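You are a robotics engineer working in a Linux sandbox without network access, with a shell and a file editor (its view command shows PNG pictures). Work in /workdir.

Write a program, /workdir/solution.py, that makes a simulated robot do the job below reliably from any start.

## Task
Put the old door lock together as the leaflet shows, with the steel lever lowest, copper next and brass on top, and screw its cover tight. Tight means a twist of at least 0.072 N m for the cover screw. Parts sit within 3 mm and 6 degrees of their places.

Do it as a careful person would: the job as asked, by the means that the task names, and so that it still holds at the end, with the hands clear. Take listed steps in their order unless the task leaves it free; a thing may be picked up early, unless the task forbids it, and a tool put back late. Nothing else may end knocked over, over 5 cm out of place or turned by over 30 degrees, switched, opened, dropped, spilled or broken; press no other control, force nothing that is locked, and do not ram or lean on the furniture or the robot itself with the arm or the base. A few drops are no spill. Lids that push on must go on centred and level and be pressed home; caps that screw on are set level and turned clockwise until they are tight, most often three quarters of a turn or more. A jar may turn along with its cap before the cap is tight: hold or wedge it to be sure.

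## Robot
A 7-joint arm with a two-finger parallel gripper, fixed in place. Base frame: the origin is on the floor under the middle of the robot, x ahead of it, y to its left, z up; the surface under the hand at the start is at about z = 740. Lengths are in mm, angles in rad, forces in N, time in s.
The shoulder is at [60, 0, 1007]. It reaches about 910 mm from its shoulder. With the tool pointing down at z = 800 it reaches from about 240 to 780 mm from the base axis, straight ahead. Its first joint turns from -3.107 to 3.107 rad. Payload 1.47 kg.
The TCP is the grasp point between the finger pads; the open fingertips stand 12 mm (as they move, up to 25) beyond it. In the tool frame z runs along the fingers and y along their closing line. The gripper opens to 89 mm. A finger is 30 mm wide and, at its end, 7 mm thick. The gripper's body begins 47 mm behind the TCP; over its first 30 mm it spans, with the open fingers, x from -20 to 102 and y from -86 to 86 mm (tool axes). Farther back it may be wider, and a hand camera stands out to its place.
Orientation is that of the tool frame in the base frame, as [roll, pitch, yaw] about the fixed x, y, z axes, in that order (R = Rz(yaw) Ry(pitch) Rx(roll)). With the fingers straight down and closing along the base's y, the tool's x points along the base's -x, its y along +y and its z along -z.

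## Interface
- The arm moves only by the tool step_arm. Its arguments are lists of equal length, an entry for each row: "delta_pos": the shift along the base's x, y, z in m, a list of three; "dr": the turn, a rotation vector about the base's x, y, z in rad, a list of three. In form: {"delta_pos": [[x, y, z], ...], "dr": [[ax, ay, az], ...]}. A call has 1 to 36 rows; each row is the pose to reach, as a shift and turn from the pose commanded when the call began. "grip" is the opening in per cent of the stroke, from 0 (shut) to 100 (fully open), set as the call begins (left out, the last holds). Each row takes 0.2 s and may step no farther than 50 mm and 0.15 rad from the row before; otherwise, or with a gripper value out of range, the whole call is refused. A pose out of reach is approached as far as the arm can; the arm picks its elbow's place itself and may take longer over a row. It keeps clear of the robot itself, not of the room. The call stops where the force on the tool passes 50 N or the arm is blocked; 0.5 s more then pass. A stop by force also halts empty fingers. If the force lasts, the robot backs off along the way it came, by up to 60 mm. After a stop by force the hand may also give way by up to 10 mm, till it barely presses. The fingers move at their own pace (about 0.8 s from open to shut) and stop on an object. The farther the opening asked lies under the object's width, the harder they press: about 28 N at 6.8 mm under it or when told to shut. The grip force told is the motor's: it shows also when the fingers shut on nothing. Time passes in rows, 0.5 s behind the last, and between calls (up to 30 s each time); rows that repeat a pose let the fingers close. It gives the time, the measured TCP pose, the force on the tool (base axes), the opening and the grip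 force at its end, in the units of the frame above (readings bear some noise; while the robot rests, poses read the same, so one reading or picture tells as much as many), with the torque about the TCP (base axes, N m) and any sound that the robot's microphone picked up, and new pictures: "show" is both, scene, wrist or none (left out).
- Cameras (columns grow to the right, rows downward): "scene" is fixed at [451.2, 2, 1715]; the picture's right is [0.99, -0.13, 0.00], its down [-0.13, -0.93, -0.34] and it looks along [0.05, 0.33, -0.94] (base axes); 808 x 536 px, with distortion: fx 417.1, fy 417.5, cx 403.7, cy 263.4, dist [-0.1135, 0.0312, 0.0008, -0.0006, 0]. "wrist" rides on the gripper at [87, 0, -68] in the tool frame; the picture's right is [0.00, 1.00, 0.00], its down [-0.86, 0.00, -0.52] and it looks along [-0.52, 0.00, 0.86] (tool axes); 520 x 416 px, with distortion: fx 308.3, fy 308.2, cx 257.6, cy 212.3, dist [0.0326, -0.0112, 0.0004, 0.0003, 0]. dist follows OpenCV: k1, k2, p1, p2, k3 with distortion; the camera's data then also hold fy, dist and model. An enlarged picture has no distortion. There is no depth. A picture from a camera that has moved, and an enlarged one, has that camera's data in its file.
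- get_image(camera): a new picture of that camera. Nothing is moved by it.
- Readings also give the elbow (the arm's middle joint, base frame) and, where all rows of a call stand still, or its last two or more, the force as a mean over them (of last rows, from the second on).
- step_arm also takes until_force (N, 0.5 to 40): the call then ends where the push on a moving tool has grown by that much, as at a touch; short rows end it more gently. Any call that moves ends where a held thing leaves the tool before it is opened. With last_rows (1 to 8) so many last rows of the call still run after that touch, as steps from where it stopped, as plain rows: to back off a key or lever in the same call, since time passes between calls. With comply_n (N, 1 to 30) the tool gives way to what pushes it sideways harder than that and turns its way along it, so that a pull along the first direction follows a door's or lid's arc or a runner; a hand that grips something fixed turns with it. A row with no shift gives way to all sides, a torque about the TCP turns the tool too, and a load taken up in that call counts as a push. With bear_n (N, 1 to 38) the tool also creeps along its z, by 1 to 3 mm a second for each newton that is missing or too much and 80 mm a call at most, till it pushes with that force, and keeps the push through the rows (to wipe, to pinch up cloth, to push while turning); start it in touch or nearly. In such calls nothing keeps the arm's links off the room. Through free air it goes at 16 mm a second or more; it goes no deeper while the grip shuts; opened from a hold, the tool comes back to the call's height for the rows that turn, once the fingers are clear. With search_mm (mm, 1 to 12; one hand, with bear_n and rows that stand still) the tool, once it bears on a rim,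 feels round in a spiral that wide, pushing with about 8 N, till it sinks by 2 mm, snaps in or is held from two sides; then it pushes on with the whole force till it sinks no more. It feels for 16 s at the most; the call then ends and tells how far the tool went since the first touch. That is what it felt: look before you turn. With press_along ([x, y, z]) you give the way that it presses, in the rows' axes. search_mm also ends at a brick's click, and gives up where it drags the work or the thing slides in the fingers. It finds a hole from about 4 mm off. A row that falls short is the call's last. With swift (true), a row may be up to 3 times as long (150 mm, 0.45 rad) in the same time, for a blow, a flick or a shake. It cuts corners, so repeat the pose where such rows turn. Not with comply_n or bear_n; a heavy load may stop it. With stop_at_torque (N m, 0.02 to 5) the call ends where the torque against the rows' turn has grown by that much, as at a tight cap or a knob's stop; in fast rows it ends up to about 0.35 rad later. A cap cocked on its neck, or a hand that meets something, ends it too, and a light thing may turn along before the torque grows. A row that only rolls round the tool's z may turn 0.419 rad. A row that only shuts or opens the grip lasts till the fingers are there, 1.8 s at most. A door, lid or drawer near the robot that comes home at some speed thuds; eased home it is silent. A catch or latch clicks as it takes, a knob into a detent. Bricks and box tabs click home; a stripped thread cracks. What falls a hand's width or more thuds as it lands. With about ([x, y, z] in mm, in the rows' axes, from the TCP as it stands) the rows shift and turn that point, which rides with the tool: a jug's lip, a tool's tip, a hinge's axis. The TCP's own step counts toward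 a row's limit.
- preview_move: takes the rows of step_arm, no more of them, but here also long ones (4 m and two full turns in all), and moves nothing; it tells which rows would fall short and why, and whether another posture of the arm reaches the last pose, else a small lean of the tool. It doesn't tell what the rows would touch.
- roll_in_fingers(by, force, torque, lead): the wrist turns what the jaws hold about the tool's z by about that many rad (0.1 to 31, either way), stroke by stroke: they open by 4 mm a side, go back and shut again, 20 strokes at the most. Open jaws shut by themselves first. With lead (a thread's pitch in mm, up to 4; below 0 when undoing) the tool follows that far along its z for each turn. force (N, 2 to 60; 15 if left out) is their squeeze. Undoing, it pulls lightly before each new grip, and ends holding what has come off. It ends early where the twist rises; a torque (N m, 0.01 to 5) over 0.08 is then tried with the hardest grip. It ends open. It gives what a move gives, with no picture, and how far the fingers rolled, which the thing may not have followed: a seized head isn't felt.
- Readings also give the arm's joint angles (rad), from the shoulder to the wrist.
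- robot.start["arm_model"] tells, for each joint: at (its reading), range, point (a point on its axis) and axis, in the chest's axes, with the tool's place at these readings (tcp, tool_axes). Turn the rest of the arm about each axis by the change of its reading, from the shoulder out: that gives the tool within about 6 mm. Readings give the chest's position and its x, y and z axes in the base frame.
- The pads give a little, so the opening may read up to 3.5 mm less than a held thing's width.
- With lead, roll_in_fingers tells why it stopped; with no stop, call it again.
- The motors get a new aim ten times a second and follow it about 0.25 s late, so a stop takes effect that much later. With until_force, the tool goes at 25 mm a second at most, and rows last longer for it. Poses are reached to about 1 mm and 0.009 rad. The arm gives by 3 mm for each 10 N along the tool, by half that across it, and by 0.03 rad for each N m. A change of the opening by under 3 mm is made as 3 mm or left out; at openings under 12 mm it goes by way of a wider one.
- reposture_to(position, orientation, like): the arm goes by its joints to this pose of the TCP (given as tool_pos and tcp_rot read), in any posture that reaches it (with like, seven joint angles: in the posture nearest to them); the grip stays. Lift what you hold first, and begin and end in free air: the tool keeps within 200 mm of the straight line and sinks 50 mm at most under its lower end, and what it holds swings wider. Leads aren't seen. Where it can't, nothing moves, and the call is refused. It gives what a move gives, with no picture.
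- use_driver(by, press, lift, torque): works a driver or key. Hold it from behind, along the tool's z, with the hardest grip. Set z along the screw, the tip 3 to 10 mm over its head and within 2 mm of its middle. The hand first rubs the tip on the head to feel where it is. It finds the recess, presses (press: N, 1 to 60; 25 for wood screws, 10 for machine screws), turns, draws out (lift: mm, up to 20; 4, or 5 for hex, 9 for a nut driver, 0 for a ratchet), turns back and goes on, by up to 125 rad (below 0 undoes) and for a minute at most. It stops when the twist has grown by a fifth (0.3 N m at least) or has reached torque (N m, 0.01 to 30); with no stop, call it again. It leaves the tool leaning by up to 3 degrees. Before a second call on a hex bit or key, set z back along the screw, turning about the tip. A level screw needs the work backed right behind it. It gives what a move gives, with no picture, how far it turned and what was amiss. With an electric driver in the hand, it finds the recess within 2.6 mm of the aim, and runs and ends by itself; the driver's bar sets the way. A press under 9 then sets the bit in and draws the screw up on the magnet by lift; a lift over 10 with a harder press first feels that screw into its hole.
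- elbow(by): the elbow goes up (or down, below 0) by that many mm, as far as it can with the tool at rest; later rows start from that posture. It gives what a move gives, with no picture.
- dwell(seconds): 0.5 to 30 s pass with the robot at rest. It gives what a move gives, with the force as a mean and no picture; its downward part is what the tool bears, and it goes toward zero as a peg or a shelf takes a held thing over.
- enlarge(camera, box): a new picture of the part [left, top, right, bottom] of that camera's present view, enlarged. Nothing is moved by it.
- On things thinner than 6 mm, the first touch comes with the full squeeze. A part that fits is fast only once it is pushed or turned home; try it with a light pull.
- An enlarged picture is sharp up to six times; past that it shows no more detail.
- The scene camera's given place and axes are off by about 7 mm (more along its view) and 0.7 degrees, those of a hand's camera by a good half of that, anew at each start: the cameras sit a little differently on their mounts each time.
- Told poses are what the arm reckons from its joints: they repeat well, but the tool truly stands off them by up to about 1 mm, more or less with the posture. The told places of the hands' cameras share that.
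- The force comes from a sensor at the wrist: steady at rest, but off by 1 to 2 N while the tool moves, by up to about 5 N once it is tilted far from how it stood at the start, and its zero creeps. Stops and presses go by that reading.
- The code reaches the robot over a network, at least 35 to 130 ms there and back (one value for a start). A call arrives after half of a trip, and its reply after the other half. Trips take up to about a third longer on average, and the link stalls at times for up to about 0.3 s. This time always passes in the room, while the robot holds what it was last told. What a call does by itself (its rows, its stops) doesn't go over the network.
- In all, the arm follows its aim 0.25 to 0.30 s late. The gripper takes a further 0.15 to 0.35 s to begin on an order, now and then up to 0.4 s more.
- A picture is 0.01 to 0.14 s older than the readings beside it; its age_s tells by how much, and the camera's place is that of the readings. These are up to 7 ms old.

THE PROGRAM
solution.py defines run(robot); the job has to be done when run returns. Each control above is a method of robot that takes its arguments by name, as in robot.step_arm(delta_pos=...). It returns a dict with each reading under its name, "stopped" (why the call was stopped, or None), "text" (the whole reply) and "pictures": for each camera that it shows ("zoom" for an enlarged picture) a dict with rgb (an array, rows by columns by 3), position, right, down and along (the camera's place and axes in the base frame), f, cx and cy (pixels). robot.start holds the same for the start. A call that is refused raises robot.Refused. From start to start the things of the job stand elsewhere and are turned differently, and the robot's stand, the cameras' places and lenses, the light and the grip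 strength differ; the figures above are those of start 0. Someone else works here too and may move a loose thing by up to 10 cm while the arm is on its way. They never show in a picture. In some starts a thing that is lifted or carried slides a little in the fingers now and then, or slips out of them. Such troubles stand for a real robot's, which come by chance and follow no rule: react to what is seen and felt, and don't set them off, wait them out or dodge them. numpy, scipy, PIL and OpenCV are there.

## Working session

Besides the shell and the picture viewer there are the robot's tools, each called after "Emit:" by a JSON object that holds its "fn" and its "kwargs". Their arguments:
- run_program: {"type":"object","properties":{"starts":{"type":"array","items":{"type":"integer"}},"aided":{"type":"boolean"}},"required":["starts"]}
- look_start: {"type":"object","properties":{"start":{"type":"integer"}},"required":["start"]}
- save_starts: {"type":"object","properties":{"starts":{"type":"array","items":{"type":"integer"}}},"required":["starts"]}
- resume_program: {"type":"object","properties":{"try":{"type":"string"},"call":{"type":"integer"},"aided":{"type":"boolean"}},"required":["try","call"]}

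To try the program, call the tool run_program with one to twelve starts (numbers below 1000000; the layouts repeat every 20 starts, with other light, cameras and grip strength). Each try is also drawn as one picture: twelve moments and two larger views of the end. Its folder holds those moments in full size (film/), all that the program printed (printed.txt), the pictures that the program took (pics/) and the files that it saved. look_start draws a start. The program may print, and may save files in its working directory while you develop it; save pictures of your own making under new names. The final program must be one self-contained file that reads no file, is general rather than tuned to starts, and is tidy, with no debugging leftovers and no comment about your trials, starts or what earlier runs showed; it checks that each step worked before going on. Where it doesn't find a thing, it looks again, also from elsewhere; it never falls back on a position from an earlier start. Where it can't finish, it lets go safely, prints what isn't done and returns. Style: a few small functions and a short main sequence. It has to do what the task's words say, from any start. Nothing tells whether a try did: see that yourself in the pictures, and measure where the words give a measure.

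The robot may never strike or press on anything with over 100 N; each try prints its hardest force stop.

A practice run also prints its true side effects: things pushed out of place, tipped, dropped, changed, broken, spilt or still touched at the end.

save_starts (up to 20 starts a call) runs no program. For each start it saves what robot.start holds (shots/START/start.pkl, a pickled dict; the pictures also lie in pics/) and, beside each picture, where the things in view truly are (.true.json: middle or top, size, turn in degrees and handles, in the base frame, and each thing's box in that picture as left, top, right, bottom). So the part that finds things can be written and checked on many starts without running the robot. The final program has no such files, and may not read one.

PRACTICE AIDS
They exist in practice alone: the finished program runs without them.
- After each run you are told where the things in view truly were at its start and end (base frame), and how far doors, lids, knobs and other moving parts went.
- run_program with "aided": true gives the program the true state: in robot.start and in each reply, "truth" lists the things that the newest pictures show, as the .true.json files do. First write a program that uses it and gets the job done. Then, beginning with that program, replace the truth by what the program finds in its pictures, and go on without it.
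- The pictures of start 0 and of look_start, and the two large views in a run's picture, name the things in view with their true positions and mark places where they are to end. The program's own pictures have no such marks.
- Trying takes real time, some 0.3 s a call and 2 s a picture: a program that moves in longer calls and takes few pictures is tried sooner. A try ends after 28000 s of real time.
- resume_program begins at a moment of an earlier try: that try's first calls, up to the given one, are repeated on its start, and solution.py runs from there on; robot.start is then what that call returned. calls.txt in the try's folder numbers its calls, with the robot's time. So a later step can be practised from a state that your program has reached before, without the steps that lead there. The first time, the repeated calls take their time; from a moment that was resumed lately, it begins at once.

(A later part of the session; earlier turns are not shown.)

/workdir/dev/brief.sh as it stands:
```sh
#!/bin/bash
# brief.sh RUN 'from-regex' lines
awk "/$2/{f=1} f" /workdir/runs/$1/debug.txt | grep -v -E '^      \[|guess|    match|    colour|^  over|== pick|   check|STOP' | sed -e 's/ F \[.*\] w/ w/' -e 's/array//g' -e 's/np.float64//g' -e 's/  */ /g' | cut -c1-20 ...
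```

```bash
cd /workdir; dev/brief.sh 022_start4 'calibrated' 190 | grep -v -E "^ held|^ found.*lever" | cut -c1-170
```

```text
calibrated [569.39 -34.72 761.81] -89.39 [-1.74 -2.77 -1.45] [-0.21 -0.04 -0.04]
 found tray None []
 found screwdriver (([433., -54., 754.]), -89) [([433.0, -53.0, 755.0], 91.0, 'tilt', 0, [740.0, 771.0])]
 found hub (([ 697., -227., 751.]), -56) [([698.0, -226.0, 750.0], -57.0, 'tilt', 0, [740.0, 759.0])]
 found dead bolt (([635., 191., 749.]), -82) [([636.0, 192.0, 748.0], -82.0, 'tilt', 0, [740.0, 755.0])]
 found latch bolt (([692., 211., 749.]), -93) [([693.0, 211.0, 747.0], -93.0, 'tilt', 0, [740.0, 755.0])]
 found cover (([ 470., -289., 749.]), -77) [([471.0, -289.0, 748.0], -78.0, 'tilt', 0, [740.0, 756.0])]
 found screw (([ 608., -191., 767.]), -89) [([610.0, -190.0, 766.0], -90.0, 'tilt', 0, [756.0, 776.0])]
 found rose (([ 787., -243., 747.]), -67) [([789.0, -243.0, 744.0], -80.0, 'tilt', 0, [740.0, 749.0])]
 found knob (([ 610., -336., 782.]), -89) [([610.0, -335.0, 781.0], -90.0, 'tilt', 0, [744.0, 818.0])]
 found key (([ 609., -256., 778.]), -89) [([610.0, -255.0, 777.0], -90.0, 'tilt', 0, [744.0, 811.0])]
DROP hub onto side [ 0. 0. -1.]
 plan pinch 38.5 tip [-0. -0. -0.] pitch 0 slant 0 roll -11 play 9 clash [0, 0, 0] up [ 0. -0. 1.]
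 lowered -1.13 [-0.34 -0.14] t 160.9 w 48.0
 shut 22.0
Mishap in spoiling the fingers did not shut on it
== spoilt
 found hub (([ 701., -229., 750.]), -95) [([702.0, -229.0, 750.0], -95.0, 'tilt', 0, [740.0, 759.0])]
 inspected hub (([ 700.1, -229.2, 751.8]), 'z axis', ([0., 0., 1.]), 85, 'log', 214) [([702.0, -229.0, 750.0], -95.0, 'tilt', 0, [740.0, 759.0])]
 plan WORK 22 tip [0. 2. 5.] pitch 0 slant 0 roll 13 play 9 clash [0, 0, 0] up [-0. 0. 1.]
 lowered -0.38 [-0.07 -0.01] t 231.2 w 31.3
 shut 22.0
== put hub 235.0
 lowered 1.11 [0.35 0.1 ] t 252.0 w 22.0
DROP dead bolt onto side [0. 1. 0.]
 plan pinch 33.9 tip [-48. -5. 12.] pitch -18 slant 0 roll -12 play 9 clash [0, 0, 0] up [-0. -0.01 1. ]
 lowered -1.12 [-0.27 1.24] t 268.4 w 42.8
 shut 34.1
== lay dead bolt at [-280. 60.] -12 tilt 83 fall 2 lean 66 roll -37 rest [0. 0. 1.]
 lowered 2.90 [2.7 0.11] t 283.1 w 34.1
== spoilt
 found dead bolt (([622., 246., 755.]), -102) [([623.0, 246.0, 752.0], -102.0, 'tilt', 90, [737.0, 767.0])]
 inspected dead bolt (([620.2, 244.2, 758.3]), 'z axis', ([-0.97, 0.19, 0.13]), -101, 'log', 318) [([623.0, 246.0, 752.0], -102.0, 'tilt', 90, [737.0, 767.0])]
 plan pinch 33.9 tip [-48. 10. 3.] pitch 54 slant -1 roll -38 play 9 clash [0, 0, 0] up [-0.02 0.99 0.13]
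 lowered -0.81 [-0.76 0.4 ] t 355.5 w 43.1
 shut 34.1
== lay dead bolt at [-280. 40.] -132 tilt 6 fall 0 lean -30 roll -149 rest [0. 0. 1.]
 lowered 2.79 [-1.71 -0.44] t 374.6 w 34.1
 plan WORK 20 tip [ 3. 0. -1.] pitch 0 slant 0 roll -64 play 9 clash [0, 0, 0] up [0. 0. 1.]
Mishap with the dead bolt: it was no longer where it had been seen
 unwind [0.286, 0.555, 0.168, 1.642, -0.099, 0.951, 1.215]
 -> [-0.056, -0.389, -0.01, 2.152, -0.003, 0.958, -0.007]
 found dead bolt (([613., 252., 749.]), 139) [([613.0, 253.0, 748.0], 139.0, 'tilt', 0, [740.0, 755.0])]
 inspected dead bolt (([612.2, 251.9, 749.8]), 'z axis', ([-0., 0., 1.]), 140, 'log', 422) [([613.0, 253.0, 748.0], 139.0, 'tilt', 0, [740.0, 755.0])]
 plan WORK 20 tip [ 3. 0. -1.] pitch 0 slant 0 roll -63 play 9 clash [0, 0, 0] up [-0. -0. 1.]
 lowered -0.00 [-0.28 -0.26] t 462.9 w 28.5
 shut 20.1
== put dead bolt 467.0
 lowered 15.27 [-0.06 0.71] t 484.6 w 20.1
DROP latch bolt onto side [ 0. 0. -1.]
 plan pinch 6 tip [3. 0. 9.] pitch -36 slant 0 roll -108 play 9 clash [0, 0, 6] up [-0. -0. 1.]
 lowered -1.06 [-0.02 -0.06] t 526.7 w 14.3
 shut 5.9
== lay latch bolt at [-240. 120.] -4 tilt 102 fall 0 lean 66 roll 72 rest [0. 0. 1.]
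 lowered -1.11 [-1.04 0.7 ] t 545.4 w 5.9
== spoilt
 found latch bolt (([712., 158., 748.]), -97) [([712.0, 158.0, 747.0], -98.0, 'tilt', 180, [740.0, 755.0])]
 inspected latch bolt (([710.9, 158.2, 748. ]), 'z axis', ([-0., 0., -1.]), -97, 'log', 526) [([712.0, 158.0, 747.0], -98.0, 'tilt', 180, [740.0, 755.0])]
 plan pinch 5.5 tip [39. 1. -4.] pitch 63 slant 0 roll -17 play 9 clash [0, 0, 5] up [-0. 0. -1.]
 lowered -1.15 [-0.95 0.21] t 610.4 w 14.3
 shut 5.9
== lay latch bolt at [-240. 100.] -64 tilt 91 fall 0 lean -27 roll -78 rest [ 0.03 1. -0.02]
 lowered 0.77 [-0.94 -1.02] t 626.0 w 5.9
 found latch bolt (([747., -58., 750.]), 91) [([665.0, 207.0, 750.0], -153.0, 'tilt', 90, [738.0, 762.0])]
 inspected latch bolt None [([665.0, 207.0, 750.0], -153.0, 'tilt', 90, [738.0, 762.0])]
Mishap with the latch bolt: it was not found
 unwind [0.0, 0.407, 0.003, 1.901, -0.003, 0.415, 0.002]
 -> [-0.04, -0.387, -0.024, 2.152, -0.005, 0.958, 0.003]
 found latch bolt (([ 745., -104., 792.]), 91) [([665.0, 207.0, 750.0], -153.0, 'tilt', 90, [738.0, 762.0])]
 inspected latch bolt (([ 750.1, -122.7, 775.6]), 'z axis', ([ 1. , 0.02, -0.05]), 91, 'log', 1212) [([665.0, 207.0, 750.0], -153.0, 'tilt', 90, [738.0, 762.0])]
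 plan pinch 5.5 tip [39. 17. 14.] pitch 54 slant -2 roll 6 play 9 clash [0, 0, 0] up [ 0.04 1. -0.05]
Mishap with the latch bolt: it was no longer where it had been seen
 unwind [-0.637, 0.648, 0.572, 2.046, 0.108, -0.387, -0.438]
 -> [-0.063, -0.389, -0.002, 2.154, -0.002, 0.955, -0.005]
 found latch bolt (([ 496., -106., 780.]), -90) [([665.0, 207.0, 750.0], -153.0, 'tilt', 90, [738.0, 762.0])]
 inspected latch bolt None [([665.0, 207.0, 750.0], -153.0, 'tilt', 90, [738.0, 762.0])]
Mishap with the latch bolt: it was not found
Not done: the latch bolt could not be handled
DROP steel lever onto side [ 0. 0. -1.]
 plan pinch 23 tip [-12. 0. 11.] pitch 54 slant 0 roll 74 play 9 clash [0, 0, 0] up [-0. -0. 1.]
 lowered -0.98 [-0.7 0.31] t 1189.1 w 31.6
 shut 23.9
== lay steel lever at [-220. -72.] -40 tilt 111 fall 0 lean -57 roll -148 rest [0. 0. 1.]
 lowered 4.73 [-4.33 -0.1 ] t 1207.7 w 23.9
== spoilt
 inspected steel lever (([485.6, 167.8, 757.9]), 'z axis', ([ 0.03, -0.14, -0.99]), -105, 'log', 1692) [([486.0, 168.0, 754.0], -106.0, 'tilt', 171, [746.0, 761.0])]
 plan pinch 23 tip [-11. 0. -5.] pitch -36 slant -4 roll -120 play 9 clash [0, 0, 0] up [ 0.13 -0.07 -0.99]
 lowered -1.13 [ 0.94 -0.67] t 1265.5 w 32.5
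 shut 23.9
== lay steel lever at [-220. -72.] -40 tilt 70 fall 0 lean 66 roll 32 rest [0. 0. 1.]
 lowered 6.19 [5.98 0.72] t 1281.8 w 23.9
 inspected steel lever (([476.7, 166.2, 757. ]), 'z axis', ([0.05, 0.17, 0.98]), -128, 'log', 1764) [([477.0, 166.0, 755.0], -129.0, 'tilt', 10, [746.0, 763.0])]
 plan pinch 24 tip [-56. 0. -1.] pitch 0 slant 3 roll 31 play 9 clash [0, 0, 0] up [0.17 0.06 0.98]
 lowered -1.26 [-0.56 -0.37] t 1339.2 w 33.2
 shut 23.9
== lay steel lever at [-220. -72.] -20 tilt 2 fall 0 lean 12 roll 48 rest [0. 0. 1.]
 lowered 14.37 [3.32 0.49] t 1348.3 w 23.9
 plan WORK 25.6 tip [-25. -1. -2.] pitch 0 slant 0 roll 50 play 9 clash [0, 0, 0] up [0. 0. 1.]
Mishap with the steel lever: it was no longer where it had been seen
 unwind [-0.316, 0.248, 0.719, 2.222, -0.236, 0.738, -0.66]
 -> [-0.058, -0.386, -0.012, 2.149, 0.002, 0.962, -0.007]
 inspected steel lever (([495.1, 185.3, 758.9]), 'z axis', ([-0.05, -0. , 1. ]), -109, 'log', 1837) [([496.0, 185.0, 755.0], -110.0, 'tilt', 0, [754.0, 757.0])]
 plan WORK 25.6 tip [-25. -1. -2.] pitch 1 slant 3 roll 51 play 9 clash [0, 0, 0] up [-0.02 0.05 1. ]
 lowered -0.07 [-0.04 0.32] t 1421.9 w 35.3
 shut 25.7
== put steel lever 1425.7
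 lowered 0.73 [-0.15 0.64] t 1443.1 w 25.7
 plan WORK 26.7 tip [-25. -1. -2.] pitch 0 slant 0 roll 74 play 9 clash [0, 0, 0] up [ 0. -0. 1.]
 lowered -0.02 [-0.02 -0.27] t 1457.8 w 35.6
 shut 26.7
== put copper lever 1461.6
 lowered 0.45 [ 0.11 -0.23] t 1477.5 w 26.7
DROP brass lever onto side [ 0. 0. -1.]
 plan pinch 23 tip [-10. 0. 12.] pitch 63 slant 0 roll 72 play 9 clash [0, 0, 0] up [-0. -0.01 1. ]
 lowered -0.47 [-0.2 0.65] t 1491.5 w 31.9
 shut 23.9
== lay brass lever at [-220. -129.] -21 tilt 117 fall 0 lean -54 roll -130 rest [0. 0. 1.]
 lowered 4.51 [-3.66 0.17] t 1509.1 w 23.9
== spoilt
 inspected brass lever (([426.6, 165.6, 760.1]), 'z axis', ([ 0.05, -0.21, -0.98]), -100, 'log', 1937) [([427.0, 167.0, 754.0], -101.0, 'tilt', 171, [746.0, 762.0])]
 plan pinch 23 tip [-11. 0. -6.] pitch -36 slant -5 roll -115 play 9 clash [0, 0, 0] up [ 0.2 -0.08 -0.98]
 lowered -1.40 [ 1.77 -0.28] t 1569.8 w 32.5
 shut 23.9
== lay brass lever at [-220. -129.] -21 tilt 68 fall 0 lean 66 roll 52 rest [0. 0. 1.]
 lowered 7.63 [ 6.7 -0.07] t 1587.2 w 23.9
 inspected brass lever (([431.9, 161.5, 754.5]), 'z axis', ([0.02, 0.16, 0.99]), -93, 'log', 2018) [([433.0, 162.0, 754.0], -94.0, 'tilt', 10, [746.0, 763.0])]
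 plan WORK 28 tip [-25. -2. -2.] pitch -9 slant -1 roll 66 play 9 clash [0, 0, 0] up [ 0.16 -0.01 0.99]
 lowered 0.51 [-0.26 -0.98] t 1646.5 w 36.9
 shut 27.9
== put brass lever 1650.4
 lowered 0.35 [0.04 0.44] t 1665.9 w 27.9
 plan WORK 7 tip [ 0. -4. 5.] pitch 0 slant 0 roll 135 play 9 clash [0, 0, 0] up [0.01 0. 1. ]
 lowered -0.45 [-0.12 -0.06] t 1682.4 w 16.1
 shut 8.1
== put cover 1686.2
 lowered -0.02 [-0.19 -0.17] t 1705.9 w 8.1
DROP rose onto side [ 0. 0. -1.]
 plan pinch 46 tip [ 9. 0. 11.] pitch 54 slant 0 roll 41 play 9 clash [0, 0, 0] up [ 0. -0. 1.]
 lowered -0.65 [-0.43 0.41] t 1725.2 w 55.5
 shut 44.3
== lay rose at [220. 160.] 32 tilt 111 fall 41 lean -57 roll 141 rest [0. 0. 1.]
 lowered -3.65 [ 2.74 -0.57] t 1746.2 w 44.3
== spoilt
 found rose (([ 722., -232., 745.]), 105) [([723.0, -231.0, 744.0], 65.0, 'tilt', 180, [740.0, 749.0])]
 inspected rose (([ 721.2, -231.6, 744.6]), 'z axis', ([ 0., 0., -1.]), -167, 'log', 2118) [([723.0, -231.0, 744.0], 65.0, 'tilt', 180, [740.0, 749.0])]
 plan pinch 46 tip [0. 0. 9.] pitch 0 slant 0 roll 0 play 9 clash [0, 0, 0] up [-0. 0. -1.]
 lowered -1.53 [-0.03 0.62] t 1803.7 w 54.9
 shut 45.6
== lay rose at [200. 160.] 32 tilt 180 fall 0 lean 0 roll 141 rest [-0. -0. -1.]
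 lowered -1.20 [-0.24 0.25] t 1850.1 w 45.3
 found rose (([ 730., -232., 745.]), -119) [([723.0, -231.0, 784.0], 65.0, 'tilt', 180, [779.0, 788.0])]
 inspected rose (([ 729.6, -231.7, 744.8]), 'z axis', ([ 0., 0., -1.]), -76, 'log', 2190) [([723.0, -231.0, 784.0], 65.0, 'tilt', 180, [779.0, 788.0])]
 plan pinch 46 tip [0. 0. 9.] pitch 0 slant 0 roll -58 play 9 clash [0, 0, 0] up [-0. -0. -1.]
 lowered -1.28 [-0.34 0.37] t 1908.0 w 54.2
 shut 45.3
== lay rose at [200. 160.] 32 tilt 180 fall 0 lean 0 roll -39 rest [ 0. -0. -1.]
 lowered -1.54 [ 0.29 -0.83] t 1949.4 w 45.3
 found rose (([ 732., -233., 749.]), 68) [([733.0, -232.0, 744.0], -136.0, 'tilt', 180, [740.0, 749.0])]
```

```bash
cd /workdir; dev/brief.sh 022_start4 'DROP rose' 190 | tail -22 | cut -c1-190; grep -n "TRAY\|match tray" runs/022_start0/debug.txt | head -30 | cut -c1-160; awk '/== lay latch bolt at \[-240. 100/{f=1} f' runs/022_start4/debug.txt | grep -v '^      \[' | head -60 | cut -c1-160;  awk '/== lay dead bolt at \[-280.  *40/{f=1} f' runs/022_start4/debug.txt | head -8 | cut -c1-200; awk '/== put dead bolt 467/{f=1} f' runs/022_start4/debug.txt | head -28 | cut -c1-200
```

```text
 shut 45.3
 held [ 0.15 1.07 -0.16] [ 0.02 -0.06 0.01] t 1912.6 w 45.3
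== lay rose at [200. 160.] 32 tilt 180 fall 0 lean 0 roll -39 rest [ 0. -0. -1.]
 lowered -1.54 [ 0.29 -0.83] t 1949.4 w 45.3
 found rose (([ 732., -233., 749.]), 68) [([733.0, -232.0, 744.0], -136.0, 'tilt', 180, [740.0, 749.0])]
 inspected rose (([ 731.6, -232.2, 744.7]), 'z axis', ([ 0., 0., -1.]), -129, 'log', 2262) [([733.0, -232.0, 744.0], -136.0, 'tilt', 180, [740.0, 749.0])]
 plan pinch 46 tip [-9. 0. -3.] pitch 54 slant 0 roll -21 play 9 clash [0, 0, 0] up [-0. -0. -1.]
 lowered -0.45 [-0.05 -0.26] t 2001.3 w 54.9
 shut 45.6
 held [-0.11 0.53 0.05] [-0.02 -0.12 -0.25] t 2005.3 w 45.6
== lay rose at [260. 100.] 172 tilt 66 fall 47 lean -60 roll 105 rest [0. 0. 1.]
 lowered -4.44 [ 4.05 -0.18] t 2021.6 w 45.6
 found rose (([ 672., -270., 747.]), -67) [([674.0, -269.0, 744.0], 3.0, 'tilt', 0, [740.0, 749.0])]
 inspected rose (([ 671.9, -268.9, 746.3]), 'z axis', ([-0., -0., 1.]), -62, 'log', 2334) [([674.0, -269.0, 744.0], 3.0, 'tilt', 0, [740.0, 749.0])]
 plan WORK 46 tip [ 0. 6. -1.] pitch 0 slant 0 roll 19 play 9 clash [0, 0, 0] up [-0. 0. 1.]
 lowered 0.23 [0.13 0.76] t 2078.1 w 54.2
 shut 45.6
 held [0.5 0.67 0.16] [ 0.02 0.48 -0.15] t 2082.0 w 45.6
== put rose 2082.0
 held [ 0.23 -0.29 -0.2 ] [ 0.2 -0.05 0.01] t 2086.8 w 45.6
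 lowered 0.42 [-0.01 0.18] t 2099.0 w 45.6
The lock is put together; its screw held 0.00 N m.
56:    guess TRAY [(0.13, -23, -82), (0.13, 15, -82), (0.13, 19, -82), (0.12, -19, -82)]
128:    guess TRAY [(0.14, -11, -3), (0.12, -11, -3), (0.12, -11, 39), (0.12, -11, -39)]
172:    guess TRAY [(0.14, 58, 27), (0.14, 3, -35), (0.13, -11, -35), (0.13, -133, 66)]
198:    guess TRAY [(0.14, 50, 70), (0.13, 15, 74), (0.13, 0, 74), (0.12, 0, 74)]
207:    guess TRAY [(0.16, -35, -90), (0.15, -31, -90), (0.13, 23, -94), (0.11, 50, -94)]
219:    guess TRAY [(0.14, -27, 66), (0.14, -11, 66), (0.14, 23, 70), (0.13, -7, 66)]
== lay dead bolt at [-280.   40.] -132 tilt 6 fall 0 lean -30 roll -149 rest [0. 0. 1.]
   lowered 2.79 [-1.71 -0.44] t 374.6 F [-0.1, -0.7, 0.3] M [0.1, 0.01, 0.07] w 34.1
== pick dead bolt 378.3
   plan WORK 20 tip [ 3.  0. -1.] pitch 0 slant 0 roll -64 play 9 clash [0, 0, 0] up [0. 0. 1.]
      [330] DEAD_BOLT fit 0.26 at [-285.   44.  -13.] moved [-5.1   4.36  0.14] [-0.   -0.03 -2.03] 0.2s
Mishap with the dead bolt: it was no longer where it had been seen
   unwind [0.286, 0.555, 0.168, 1.642, -0.099, 0.951, 1.215]
       -> [-0.056, -0.389, -0.01, 2.152, -0.003, 0.958, -0.007]
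== put dead bolt 467.0
      [430] DEAD_BOLT fit 0.71 at [-21. -17.  31.] moved [-1.11 -1.23 -0.32] [-0.12 -0.05  0.09] 0.2s
      [431] DEAD_BOLT fit 0.72 at [-21. -17.  31.] moved [ 0.01 -0.   -0.04] [-0.14 -0.02  0.01] 0.5s
      [432] DEAD_BOLT fit 0.72 at [-21. -17.  31.] moved [-0.  0.  0.] [-0.04  0.    0.  ] 0.2s
      [433] DEAD_BOLT fit 0.72 at [-21. -17.  31.] moved [ 0.01 -0.   -0.04] [-0.23 -0.01  0.02] 0.6s
      [434] DEAD_BOLT fit 0.72 at [-21. -17.  31.] moved [-0. -0.  0.] [-0.  0. -0.] 0.2s
   held [ 1.1  -1.24  0.3 ] [ 0.12 -0.05 -0.09] t 473.8 F [0.0, -0.3, -1.4] M [-0.01, 0.0, 0.01] w 20.1
      [435] CASE fit 0.57 at [0. 0. 0.] moved [ 0.25  0.09 -0.17] [ 0.02  0.12 -0.01] 0.8s
   lowered 15.27 [-0.06  0.71] t 484.6 F [-0.1, -0.5, -1.3] M [0.03, -0.01, 0.01] w 20.1
   check
      [436] DEAD_BOLT fit 0.78 at [-21. -15.   7.] moved [-0.64  0.63 -0.01] [-0.09 -0.02  0.24] 0.2s
DROP latch bolt onto side [ 0.  0. -1.]
== pick latch bolt 508.0
   plan pinch 6 tip [3. 0. 9.] pitch -36 slant 0 roll -108 play 9 clash [0, 0, 6] up [-0. -0.  1.]
      [437] LATCH fit 0.74 at [-244.  127.  -13.] moved [ 0.15  0.89 -0.07] [ 0.   -0.05 -0.1 ] 0.2s
      [438] LATCH fit 0.75 at [-245.  126.  -13.] moved [-0.31 -0.13  0.14] [ 0.   -0.   -0.07] 0.1s
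   lowered -1.06 [-0.02 -0.06] t 526.7 F [0.4, -1.0, -1.0] M [0.2, 0.05, 0.05] w 14.3
   shut 5.9
      [439] LATCH fit 0.68 at [-245.  126.   27.] moved [ 0.24 -0.44 -0.34] [ 0.21 -0.2  -0.16] 0.1s
      [440] LATCH fit 0.74 at [-243.  126.   20.] moved [ 2.15 -0.18 -6.96] [ 0.37 -9.59  0.1 ] 0.2s
      [441] LATCH fit 0.75 at [-243.  126.   20.] moved [ 0.03 -0.02 -0.02] [ 0.09 -0.05  0.02] 0.1s
      [442] LATCH fit 0.71 at [-245.  126.   26.] moved [ 0.13  0.09 -1.46] [ 0.62 -0.74 -0.17] 0.2s
      [443] LATCH fit 0.70 at [-245.  126.   26.] moved [ 0.05 -0.02 -0.04] [ 0.02 -0.07  0.02] 0.1s
   held [0.41 0.43 0.12] [0.26 0.2  0.  ] t 530.6 F [0.6, -0.8, -1.9] M [0.17, 0.08, 0.06] w 5.9
== lay latch bolt at [-240.  120.] -4 tilt 102 fall 0 lean 66 roll 72 rest [0. 0. 1.]
   lowered -1.11 [-1.04  0.7 ] t 545.4 F [0.9, -0.8, -1.8] M [0.41, 0.04, 0.15] w 5.9
== spoilt
  over [-240.  120.] 260
```

```bash
cd /workdir; ls; wc -l src/*.py; cat build.sh; ls runs | tail -20
```

```text
__pycache__
build.sh
dev
old
pics
runs
shots
solution.py
src
start0
truths.txt
  265 src/a_shapes.py
  128 src/b_vision.py
  183 src/c_arm.py
  678 src/d_job.py
   88 src/debug.py
   35 src/drop.py
   64 src/exp1.py
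   32 src/exp2.py
   19 src/exp3.py
   37 src/flip.py
 1529 total
#!/bin/bash
cd /workdir/src; cat a_shapes.py b_vision.py c_arm.py d_job.py "$@" > ../solution.py; python3 -m py_compile ../solution.py && wc -l ../solution.py
018_start35
018_start36
018_start37
018_start38
018_start39
019_start0
019_start14
019_start16
019_start17
019_start19
019_start4
020_start0
020_start11
020_start17
020_start19
020_start3
020_start8
021_start0
022_start0
022_start4
```

```bash
cd /workdir; cat src/a_shapes.py
```

```text
"""Puts the old door lock together as its leaflet shows.

Every part is found by fitting a model of its edges to pictures of the wrist camera, measured again
in the fingers just over its place, let down until it touches, and checked by depth and by sight.
Lengths are in mm, angles in degrees, poses are 4 x 4 matrices in the base frame.
"""
from collections import namedtuple
from contextlib import suppress
from dataclasses import dataclass, field
from functools import cached_property
from itertools import cycle, product

import cv2
import numpy as np
from numpy.linalg import inv, norm
from scipy.ndimage import center_of_mass, maximum_filter1d
from scipy.optimize import least_squares
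from scipy.spatial import ConvexHull
from scipy.spatial.transform import Rotation


# ---------------------------------------------------------------- poses and solids

X, Y, UP = np.eye(3)


def pose(x=0, y=0, z=0, *turn):
    """A shift, and a turn given as a rotation vector."""
    T = np.eye(4)
    T[:3, 3] = x, y, z
    if turn:
        T[:3, :3] = Rotation.from_rotvec(turn, degrees=True).as_matrix()
    return T


def spin(angle):
    return pose(0, 0, 0, 0, 0, angle)


def raised(T, height):
    return pose(0, 0, height) @ T


def turn_of(T):
    return Rotation.from_matrix(T[:3, :3]).as_rotvec(degrees=True)


def apply(T, points):
    return np.asarray(points, float) @ T[:3, :3].T + T[:3, 3]


def unit(v):
    return v / np.maximum(norm(v, axis=-1, keepdims=True), 1e-9)


def angle_between(a, b):
    return np.degrees(np.arccos(np.clip((a * b).sum(-1), -1, 1)))


def swing(a, b):
    """The rotation vector that takes direction a to direction b."""
    return unit(np.cross(a, b)) * angle_between(a, b)


def bearing(v):
    return np.degrees(np.arctan2(v[1], v[0]))


def wrap(angle, period=360):
    return (angle + period / 2) % period - period / 2


def rect(x0, x1, y0, y1):
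    return np.array([(x0, y0), (x1, y0), (x1, y1), (x0, y1)], float)


def oval(x, y, width, height=None):
    a = np.linspace(0, 2 * np.pi, 32, endpoint=False)
    return np.c_[x + np.cos(a) * width / 2, y + np.sin(a) * (height or width) / 2]


def loft(*levels):
    """A body through (outline, z) levels; outlines run anticlockwise."""
    return np.array([np.c_[outline, np.full(len(outline), z)] for outline, z in levels], float)


def prism(outline, z0, z1):
    return loft((outline, z0), (outline, z1))


def box(x0, x1, y0, y1, z0, z1):
    return prism(rect(x0, x1, y0, y1), z0, z1)


def lathe(x, y, *profile):
    """A round body through (diameter, z) levels."""
    return loft(*[(oval(x, y, diameter), z) for diameter, z in profile])


def rod(x, y, diameter, z0, z1):
    return lathe(x, y, (diameter, z0), (diameter, z1))


def upright(body):
    return body[..., [0, 2, 1]] * [1, -1, 1]


def edges(body, sign):
    """Each edge of a body as its two ends and the normals of its two faces."""
    after = np.roll(body, -1, 1)
    sides = sign * unit(np.cross(after[:-1] - body[1:], after[1:] - body[:-1]))
    cap = np.broadcast_to(unit(np.cross(body[0], after[0]).sum(0)), body[:1].shape)
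    faces = np.concatenate([-cap, sides, cap])
    rings = np.stack([body, after, faces[:-1], faces[1:]], 2)
    ribs = np.stack([body[:-1], body[1:], np.roll(sides, 1, 1), sides], 2)
    return np.concatenate([rings.reshape(-1, 4, 3), ribs.reshape(-1, 4, 3)])


class Shape:
    """Points along the edges of some bodies, and a grid of cells that tells what they hide."""

    def __init__(self, solids, holes=(), cell=0.5):
        self.cell, bodies = cell, [(body, 1) for body in solids] + [(body, -1) for body in holes]
        found = np.concatenate([edges(*body) for body in bodies])
        counts = np.ceil(norm(found[:, 1] - found[:, 0], axis=1) / (3 * cell) + 1e-6).astype(int)
        shares = np.concatenate([(np.arange(n) + 0.5) / n for n in counts])[:, None]
        found = np.repeat(found, counts, 0)
        self.points = found[:, 0] + shares * (found[:, 1] - found[:, 0])
        self.steps = (found[:, 1] - found[:, 0]) / np.repeat(counts, counts)[:, None]
        self.normals = found[:, 2:]
        self.low, self.high = self.points.min(0) - 2 * cell, self.points.max(0) + 2 * cell
        self.bounds = self.low, self.high
        self.middle, self.radius = (self.low + self.high) / 2, norm(self.high - self.low) / 2
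        self.cells = np.zeros(np.ceil((self.high - self.low) / cell).astype(int) + 1, np.uint8)
        for body, sign in bodies:
            self.fill((body - self.low) / cell, int(sign > 0))

    def fill(self, body, value):
        axis = np.ptp(body[0], axis=0).argmin()
        body = body[np.argsort(body[:, 0, axis])]
        levels, layers = body[:, 0, axis], np.moveaxis(self.cells, axis, 0)
        for k in range(int(levels[0] + 0.99), int(levels[-1] + 1.01)):
            place = np.interp(k, levels, np.arange(len(levels)))
            i = min(int(place), len(levels) - 2)
            outline = np.delete(body[i] + (place - i) * (body[i + 1] - body[i]), axis, 1)
            corners = np.rint(outline[:, ::-1] * 16).astype(np.int32)
            layers[k] = cv2.fillPoly(layers[k].copy(), [corners], value, shift=4)

    def at(self, T):
        return apply(T, self.points[::2])

    @cached_property
    def hull(self):
        return self.points[ConvexHull(self.points).vertices]

    @cached_property
    def faces(self):
        """The normals of its hull, each divided by its face's distance from the centre of mass."""
        planes = ConvexHull(self.hull - self.low - self.cell * np.array(center_of_mass(self.cells))).equations
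        return planes[:, :3] / -planes[:, 3:]

    def centred(self, T):
        return pose(*-apply(T, self.middle)[:2]) @ T

    def set_down(self, T):
        """The pose T, shifted till the shape stands on the origin."""
        return raised(self.centred(T), -apply(T, self.hull)[:, 2].min())

    def settled(self, ups):
        """For each direction in which it is stood up, the one that points up once it has toppled to rest."""
        for _ in range(8):
            ups = -unit(self.faces[(ups @ self.faces.T).argmin(1)])
        return ups

    def holds(self, points):
        i = np.clip(np.rint((points - self.low) / self.cell).astype(int), 0, np.array(self.cells.shape) - 1)
        return self.cells[i[..., 0], i[..., 1], i[..., 2]] > 0

    def hides(self, points, eye):
        rays = eye - points + 1e-6
        a, b = (self.low - points) / rays, (self.high - points) / rays
        first = np.maximum(np.minimum(a, b).max(1), 2 * self.cell / norm(rays, axis=1))
        last = np.minimum(np.maximum(a, b).min(1), 1)
        hit = last > first
        shares = np.linspace(first[hit], last[hit], 30)[..., None]
        hit[hit] = self.holds(points[hit] + shares * rays[hit]).any(0)
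        return hit

    def outline(self, T, eye, others=()):
        """The edge points that show from the eye, past the (shape, pose) pairs in others."""
        own_eye = apply(inv(T), eye)
        front = np.einsum('nkc,nc->nk', self.normals, own_eye - self.points) > 0
        sharp = (self.normals[:, 0] * self.normals[:, 1]).sum(1) < 0.8
        i = np.flatnonzero((front[:, 0] != front[:, 1]) | (sharp & front[:, 0]))
        points = self.points[i] + 1.4 * self.cell * unit((self.normals[i] * front[i, :, None]).sum(1))
        hidden = self.hides(points, own_eye)
        for shape, place in others:
            hidden |= shape.hides(apply(inv(place) @ T, points), apply(inv(place), eye))
        return i[~hidden]


# ---------------------------------------------------------------- the lock

FLOOR = 21  # the case's frame has its origin on its floor, this far over the bench
DOWELS = (-60, 49), (64, -47)
SCREW_AT, PIVOT_AT, HUB_AT, KEY_AT = (-36, 9), (30, -16), (32, 30), (4, -42)


def case_shape():
    wall = [(-75, -58), (75, -58), (75, 58), (-75, 58), (-75, 39.8), (-71, 39.8), (-71, 54), (71, 54),
            (71, -54), (-71, -54), (-71, -29.9), (-75, -29.9)]
    jig = [box(-95, 95, -78, 78, -FLOOR, -4), box(-30, 30, 58, 72, -4, 6.5), box(-30, 30, -72, -58, -4, 6.5)]
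    shell = [box(-75, 75, -58, 58, -4, 0), prism(wall, 0, 16), box(-75, -71, -2.1, 20.1, 0, 16)]
    face = [box(-78, -75, a, b, -4, 16) for a, b in ((-70, -29.9), (-2.1, 20.1), (39.8, 70))]
    fittings = [rod(*SCREW_AT, 11, 0, 16), lathe(*PIVOT_AT, (6, 0), (6, 13), (3.6, 16)),
                rod(*HUB_AT, 27.2, 0, 3.2), rod(*KEY_AT, 12, 0, 2.6), box(0, 3, 22, 38, 0, 6.7),
                rod(23.5, 13.5, 4, 0, 11), rod(40.5, 13.5, 4, 0, 11),
                box(-18, -14, 21.3, 26.3, 0, 10), box(-18, -14, 33.7, 38.7, 0, 10)]
    for dowel in DOWELS:
        fittings += [rod(*dowel, 9, 0, 16), lathe(*dowel, (4.4, 16), (4.4, 20), (2.2, 22.2))]
    holes = [rod(*SCREW_AT, 5, 4, 16), rod(*HUB_AT, 22.8, 0, 3.2), rod(*KEY_AT, 7.2, 0, 2.6)]
    return Shape(jig + shell + face + fittings, holes)


def lever_shape(belly, gate):
    outline = [(-70, -12), (-42, -12), (-32, -belly), (-18, -belly), (-8, -12), (5, -10), (10, -4), (10, 4),
               (5, 10), (-8, 12), (-70, 12)]
    window = [(-61.8, -4.35), (-40.1, -4.35), (-40.1, 4.35), (-48, 4.35), (-48, gate), (-53.7, gate),
              (-53.7, 4.35), (-61.8, 4.35)]
    return Shape([prism(outline, 0, 3)], [prism(window, 0, 3), rod(0, 0, 6.8, 0, 3)])


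def cover_shape():
    a = np.linspace(-2.5, 2.5, 15)
    keyhole = np.r_[np.c_[np.cos(a), np.sin(a)] * 3.4 + KEY_AT, [(-9.3, -40.05), (-9.3, -43.95)]]
    solids = [box(-75, 75, -58, 58, 0, 3.2), box(-18, 17.3, -8, -1, 3.2, 15),
              lathe(*HUB_AT, (22, 3.2), (22, 13), (20, 15))]
    holes = [rod(*HUB_AT, 12, 0, 15), rod(*SCREW_AT, 5.6, 0, 3.2), prism(keyhole, 0, 3.5)]
    return Shape(solids, holes + [rod(*dowel, 5.2, 0, 3.2) for dowel in DOWELS])


CASE, COVER = case_shape(), cover_shape()
HUB = Shape([rod(0, 0, 22, 0, 15.3), rod(0, 0, 15.6, 15.3, 18.8), box(-3, 3, -19.5, 19.5, 5.8, 13.8)],
            [box(-4.2, 4.2, -4.2, 4.2, 0, 18.8)])
DEAD_BOLT = Shape([box(-65.5, -31.6, -12.8, 12.8, 0, 13.5), box(-31.6, 65.5, -10, 10, 0, 3),
                   lathe(-0.6, 0, (5, 3), (5, 13), (3, 15))], [box(44.5, 56.4, -3.5, 3.5, 0, 3)])
LATCH = Shape([loft((rect(-42, -6.4, -9.05, 9.05), 0), (rect(-31.4, -6.4, -9.05, 9.05), 13.5)),
               box(-6.4, 36.5, -3, 3, 0, 7), box(36.5, 42, -11, 11, 0, 12)])
SCREW = Shape([rod(0, 0, 5, 0, 15.5), lathe(0, 0, (8.6, 15.5), (8.6, 18.7), (6.6, 20))])
ROSE = Shape([lathe(0, 0, (46, 0), (46, 7.5), (42, 9.3), (30, 11.1))],
             [lathe(0, 0, (25.4, 0), (23.1, 1.5), (23.1, 11.1))])
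KEY = Shape([rod(0, 0, 6, 0, 45), rod(0, 0, 8, 23, 25.5), upright(prism(oval(0, 55, 28, 22), -2, 2))],
            [upright(prism(oval(0, 55, 17, 11), -2, 2))])
KNOB = Shape([lathe(0, 0, (4, 0), (7, 1.6)), box(-4, 4, -4, 4, 1.6, 27.5), rod(0, 0, 17.8, 27.5, 45),
              lathe(0, 0, (18, 45), (43, 51.4), (45.6, 52.8), (50.2, 58.3), (50.2, 59.7), (39.5, 70.3), (36.5, 71.4),
                    (20, 73.6))])
DRIVER = Shape([lathe(0, 0, *profile)[..., [2, 0, 1]] for profile in (
    [(1.8, 0), (5.2, 2), (6, 3.8), (6, 15.7)], [(6, 15.7), (6, 100)],
    [(12, 100), (20, 101.7), (24.3, 104.5), (26.3, 109.5), (24.4, 119), (25, 126)],
    [(25, 126), (30.3, 141), (32.2, 153), (33, 195), (27, 200), (14, 203.5)])])
RACK = Shape([box(-100, 100, -25, 25, 0, 24)])
TRAY = Shape([box(-50, 50, -80, 80, 0, 6), box(-38, -30, -80, 80, 6, 14), box(30, 38, -80, 80, 6, 14)])
LEAFLET = Shape([loft(*[(rect(-210, 210, 0.52 * z, 193 - z / 5), z) for z in np.linspace(0, 266, 25)])], cell=1.5)
FINGER = Shape([box(-15.5, 15.5, -0.3, 7.5, 0, 41), loft((rect(-7, 7, 0, 14), 7), (rect(-8, 8, 0, 15), 35)),
                loft((rect(-16, 16, -1, 14), 41), (rect(-18, 18, -1, 45), 75))])
```

```bash
cd /workdir; cat src/b_vision.py
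```

```text
# ---------------------------------------------------------------- seeing

class Picture:
    def __init__(self, data, mount):
        self.rgb, self.f = data['rgb'], data['f']
        self.lens = np.array([[self.f, 0, data['cx']], [0, data.get('fy', self.f), data['cy']], [0, 0, 1]])
        if 'dist' in data:
            self.rgb = cv2.undistort(self.rgb, self.lens, np.array(data['dist']))
        axes = Rotation.from_matrix(np.c_[data['right'], data['down'], data['along']])
        self.camera = pose(*data['position'], *axes.as_rotvec(degrees=True)) @ mount
        soft = cv2.GaussianBlur(self.rgb.astype(np.float32), (0, 0), 1.0)
        self.slopes = [cv2.Sobel(soft, -1, 1, 0) / 8, cv2.Sobel(soft, -1, 0, 1) / 8]
        self.grain = 4 * np.median(norm(self.slopes[0], axis=2)) + 0.3

    def project(self, points):
        """Pixels of points given in the camera's frame."""
        return (points / np.maximum(points[..., 2:], 1) @ self.lens.T)[..., :2]

    def outline(self, shape, T, others):
        i = shape.outline(T, self.camera[:3, 3], others)
        pixels = self.project(apply(inv(self.camera) @ T, shape.points[i]))
        return i[((pixels > 3) & (pixels < np.array(self.rgb.shape[1::-1]) - 4)).all(1)]

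    def directions(self, blur, wide):
        """How much more clearly an edge runs through each pixel than all about it, for each of twelve directions."""
        gx, gy = self.slopes
        strength = (gx * gx + gy * gy).sum(2) + self.grain ** 2
        sharp = (gy * gy - gx * gx).sum(2) / strength, -2 * (gx * gy).sum(2) / strength
        cos, sin = (cv2.GaussianBlur(c, (0, 0), blur) - cv2.blur(c, (int(wide) | 1,) * 2) for c in sharp)
        return [np.float32(cos * np.cos(a) + sin * np.sin(a)) for a in np.arange(12) * np.pi / 6]


def nearest_edges(picture, shape, i, C, reach):
    """For points i of a shape at C in the camera's frame: the nearest edge's pixel, normal, clearness and length."""
    points = apply(C, shape.points[i])
    pixels, scale = picture.project(points), picture.f / points[:, 2]
    steps = picture.project(apply(C, shape.points[i] + shape.steps[i])) - pixels
    along = unit(steps)
    across = along[:, ::-1] * [1, -1]
    spread = np.maximum(reach * scale, 1.0)
    half = int(2.5 * np.median(spread)) + 2
    offsets = np.arange(-half, half + 1)
    lines = np.float32(pixels[:, None] + offsets[:, None] * across[:, None])
    gx, gy = (cv2.remap(slope, lines, None, cv2.INTER_LINEAR) for slope in picture.slopes)
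    steep, skew = (norm(gx * d[:, None, :1] + gy * d[:, None, 1:], axis=2) for d in (across, along))
    a, b, c = steep[:, :-2], steep[:, 1:-1], steep[:, 2:]
    offsets = offsets[1:-1] + np.clip((c - a) / np.maximum(2 * (2 * b - a - c), 1e-6), -0.5, 0.5)
    clear = np.maximum(b - 1.5 * skew[:, 1:-1], 0) ** 2
    clear = (b >= a) * (b > c) * clear / (clear + picture.grain ** 2) * np.exp(-0.5 * (offsets / spread[:, None]) ** 2)
    best = np.arange(len(i)), clear.argmax(1)
    return pixels + offsets[best][:, None] * across, across / scale[:, None], clear[best], norm(steps, axis=1) / scale


def adjust(shape, views, place, x, sigma, reach):
    """Refines x, expected within sigma of zero, till the shape at place(x, picture) lies on the views' edges.

    Views are (picture, edge points) pairs. Returns x and the share of the outline that the pictures bear out.
    """
    for reach in np.geomspace(reach, 0.25, 8):
        normal, pull = np.diag(sigma ** -2.0), -x / sigma ** 2
        borne = whole = 1e-6
        for picture, i in views:
            edge, across, clear, length = nearest_edges(picture, shape, i, place(x, picture), reach)
            misses = np.array([((picture.project(apply(place(x + d, picture), shape.points[i])) - edge) * across).sum(1)
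                               for d in np.eye(len(x) + 1, len(x), -1) * 0.01])
            slopes = (misses[1:] - misses[0]) / 0.01
            weighted = slopes * clear * length / (10 * np.maximum(reach, norm(across, axis=1)) ** 2)
            normal, pull = normal + weighted @ slopes.T, pull - weighted @ misses[0]
            borne, whole = borne + clear @ length, whole + length.sum()
        x = x + np.linalg.solve(normal, pull)
    return x, borne / whole if whole > 15 else 0.0


def guesses(picture, shape, frame, T, sigma, others, count):
    """Tries the two freest shifts and the freest turn of a frame that carries the shape at T.

    Returns the offsets at which the outline meets most edges, with their scores, and the step between tries.
    """
    shifts, turn = np.argsort(sigma[:3])[1:], 3 + np.argmax(sigma[3:])
    to_camera, carried = inv(picture.camera) @ frame, inv(frame) @ T
    scale = picture.f / max(apply(to_camera @ carried, shape.middle)[2], 50)
    step = np.clip(sigma[:3].max() / 12, 0.4, 0.4 * np.sqrt(shape.radius))
    grids = [np.arange(-n, n + 1) * step for n in np.int32(2.5 * sigma[shifts] / step)]
    sweep = min(180, 2.5 * sigma[turn])
    angles = np.linspace(-sweep, sweep, 2 * int(np.radians(sweep) * shape.radius / (2 * step)) + 3)
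    directions, axes = picture.directions(0.6 * step * scale, (25 + 3 * step) * scale), to_camera[:3, shifts]
    unlikely = np.add.outer((grids[1] / sigma[shifts[1]]) ** 2, (grids[0] / sigma[shifts[0]]) ** 2)
    tries = []
    for angle in angles:
        x = np.eye(6)[turn] * angle
        C = to_camera @ pose(*x) @ carried
        i = picture.outline(shape, picture.camera @ C, others)
        points = apply(C, shape.points[i])
        steps = picture.project(apply(C, shape.points[i] + shape.steps[i])) - picture.project(points)
        lengths = np.cumsum(np.r_[1e-9, norm(steps, axis=1)])
        score = np.zeros(unlikely.shape, np.float32)
        for k in np.searchsorted(lengths, np.linspace(0, lengths[-1], 92)[1:-1])[:90 * len(i)] - 1:
            H = picture.lens @ np.c_[axes * step, points[k] + axes @ [grids[0][0], grids[1][0]]]
            direction = directions[round(bearing(steps[k]) / 15) % 12]
            score += cv2.warpPerspective(direction, H, score.shape[::-1], flags=cv2.WARP_INVERSE_MAP)
        score = score / 90 - 0.005 * (unlikely + (angle / sigma[turn]) ** 2)
        peaks = np.argwhere(score == cv2.dilate(score, np.ones((7, 7))))
        for row, column in peaks[np.argsort(-score[tuple(peaks.T)])[:count]]:
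            x[shifts] = grids[0][column], grids[1][row]
            tries.append((score[row, column], x.copy()))
    best, ends = [], np.array([shape.low, shape.high])
    for score, x in sorted(tries, key=lambda t: -t[0]):
        if len(best) < count and all(norm(apply(pose(*x) @ carried, ends) - apply(pose(*y) @ carried, ends)) > 4 * step
                                     for _, y in best):
            best.append((score, x))
    return best, step


def locate(pictures, shape, T, sigma, others=(), frame=None):
    """Where a shape expected at T is, and how well it fits; sigma is the doubt along and about a frame's axes."""
    if frame is None:
        frame = pose(*apply(T, shape.middle), 0, 0, bearing(T[:3, 0]))
    sigma, carried = np.maximum(sigma, 1e-3), inv(frame) @ T
    starts, step = guesses(pictures[0], shape, frame, T, sigma, others, 3)
    fits = [(T, 0.0)]
    for _, x in starts:
        views = [(p, p.outline(shape, frame @ pose(*x) @ carried, others)) for p in pictures]
        x, fit = adjust(shape, [view for view in views if len(view[1])],
                        lambda x, picture: inv(picture.camera) @ frame @ pose(*x) @ carried, x, sigma, 1.2 * step)
        fits.append((frame @ pose(*x) @ carried, fit - 0.003 * ((x / sigma) ** 2).sum()))
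    return max(fits, key=lambda found: found[1])
```

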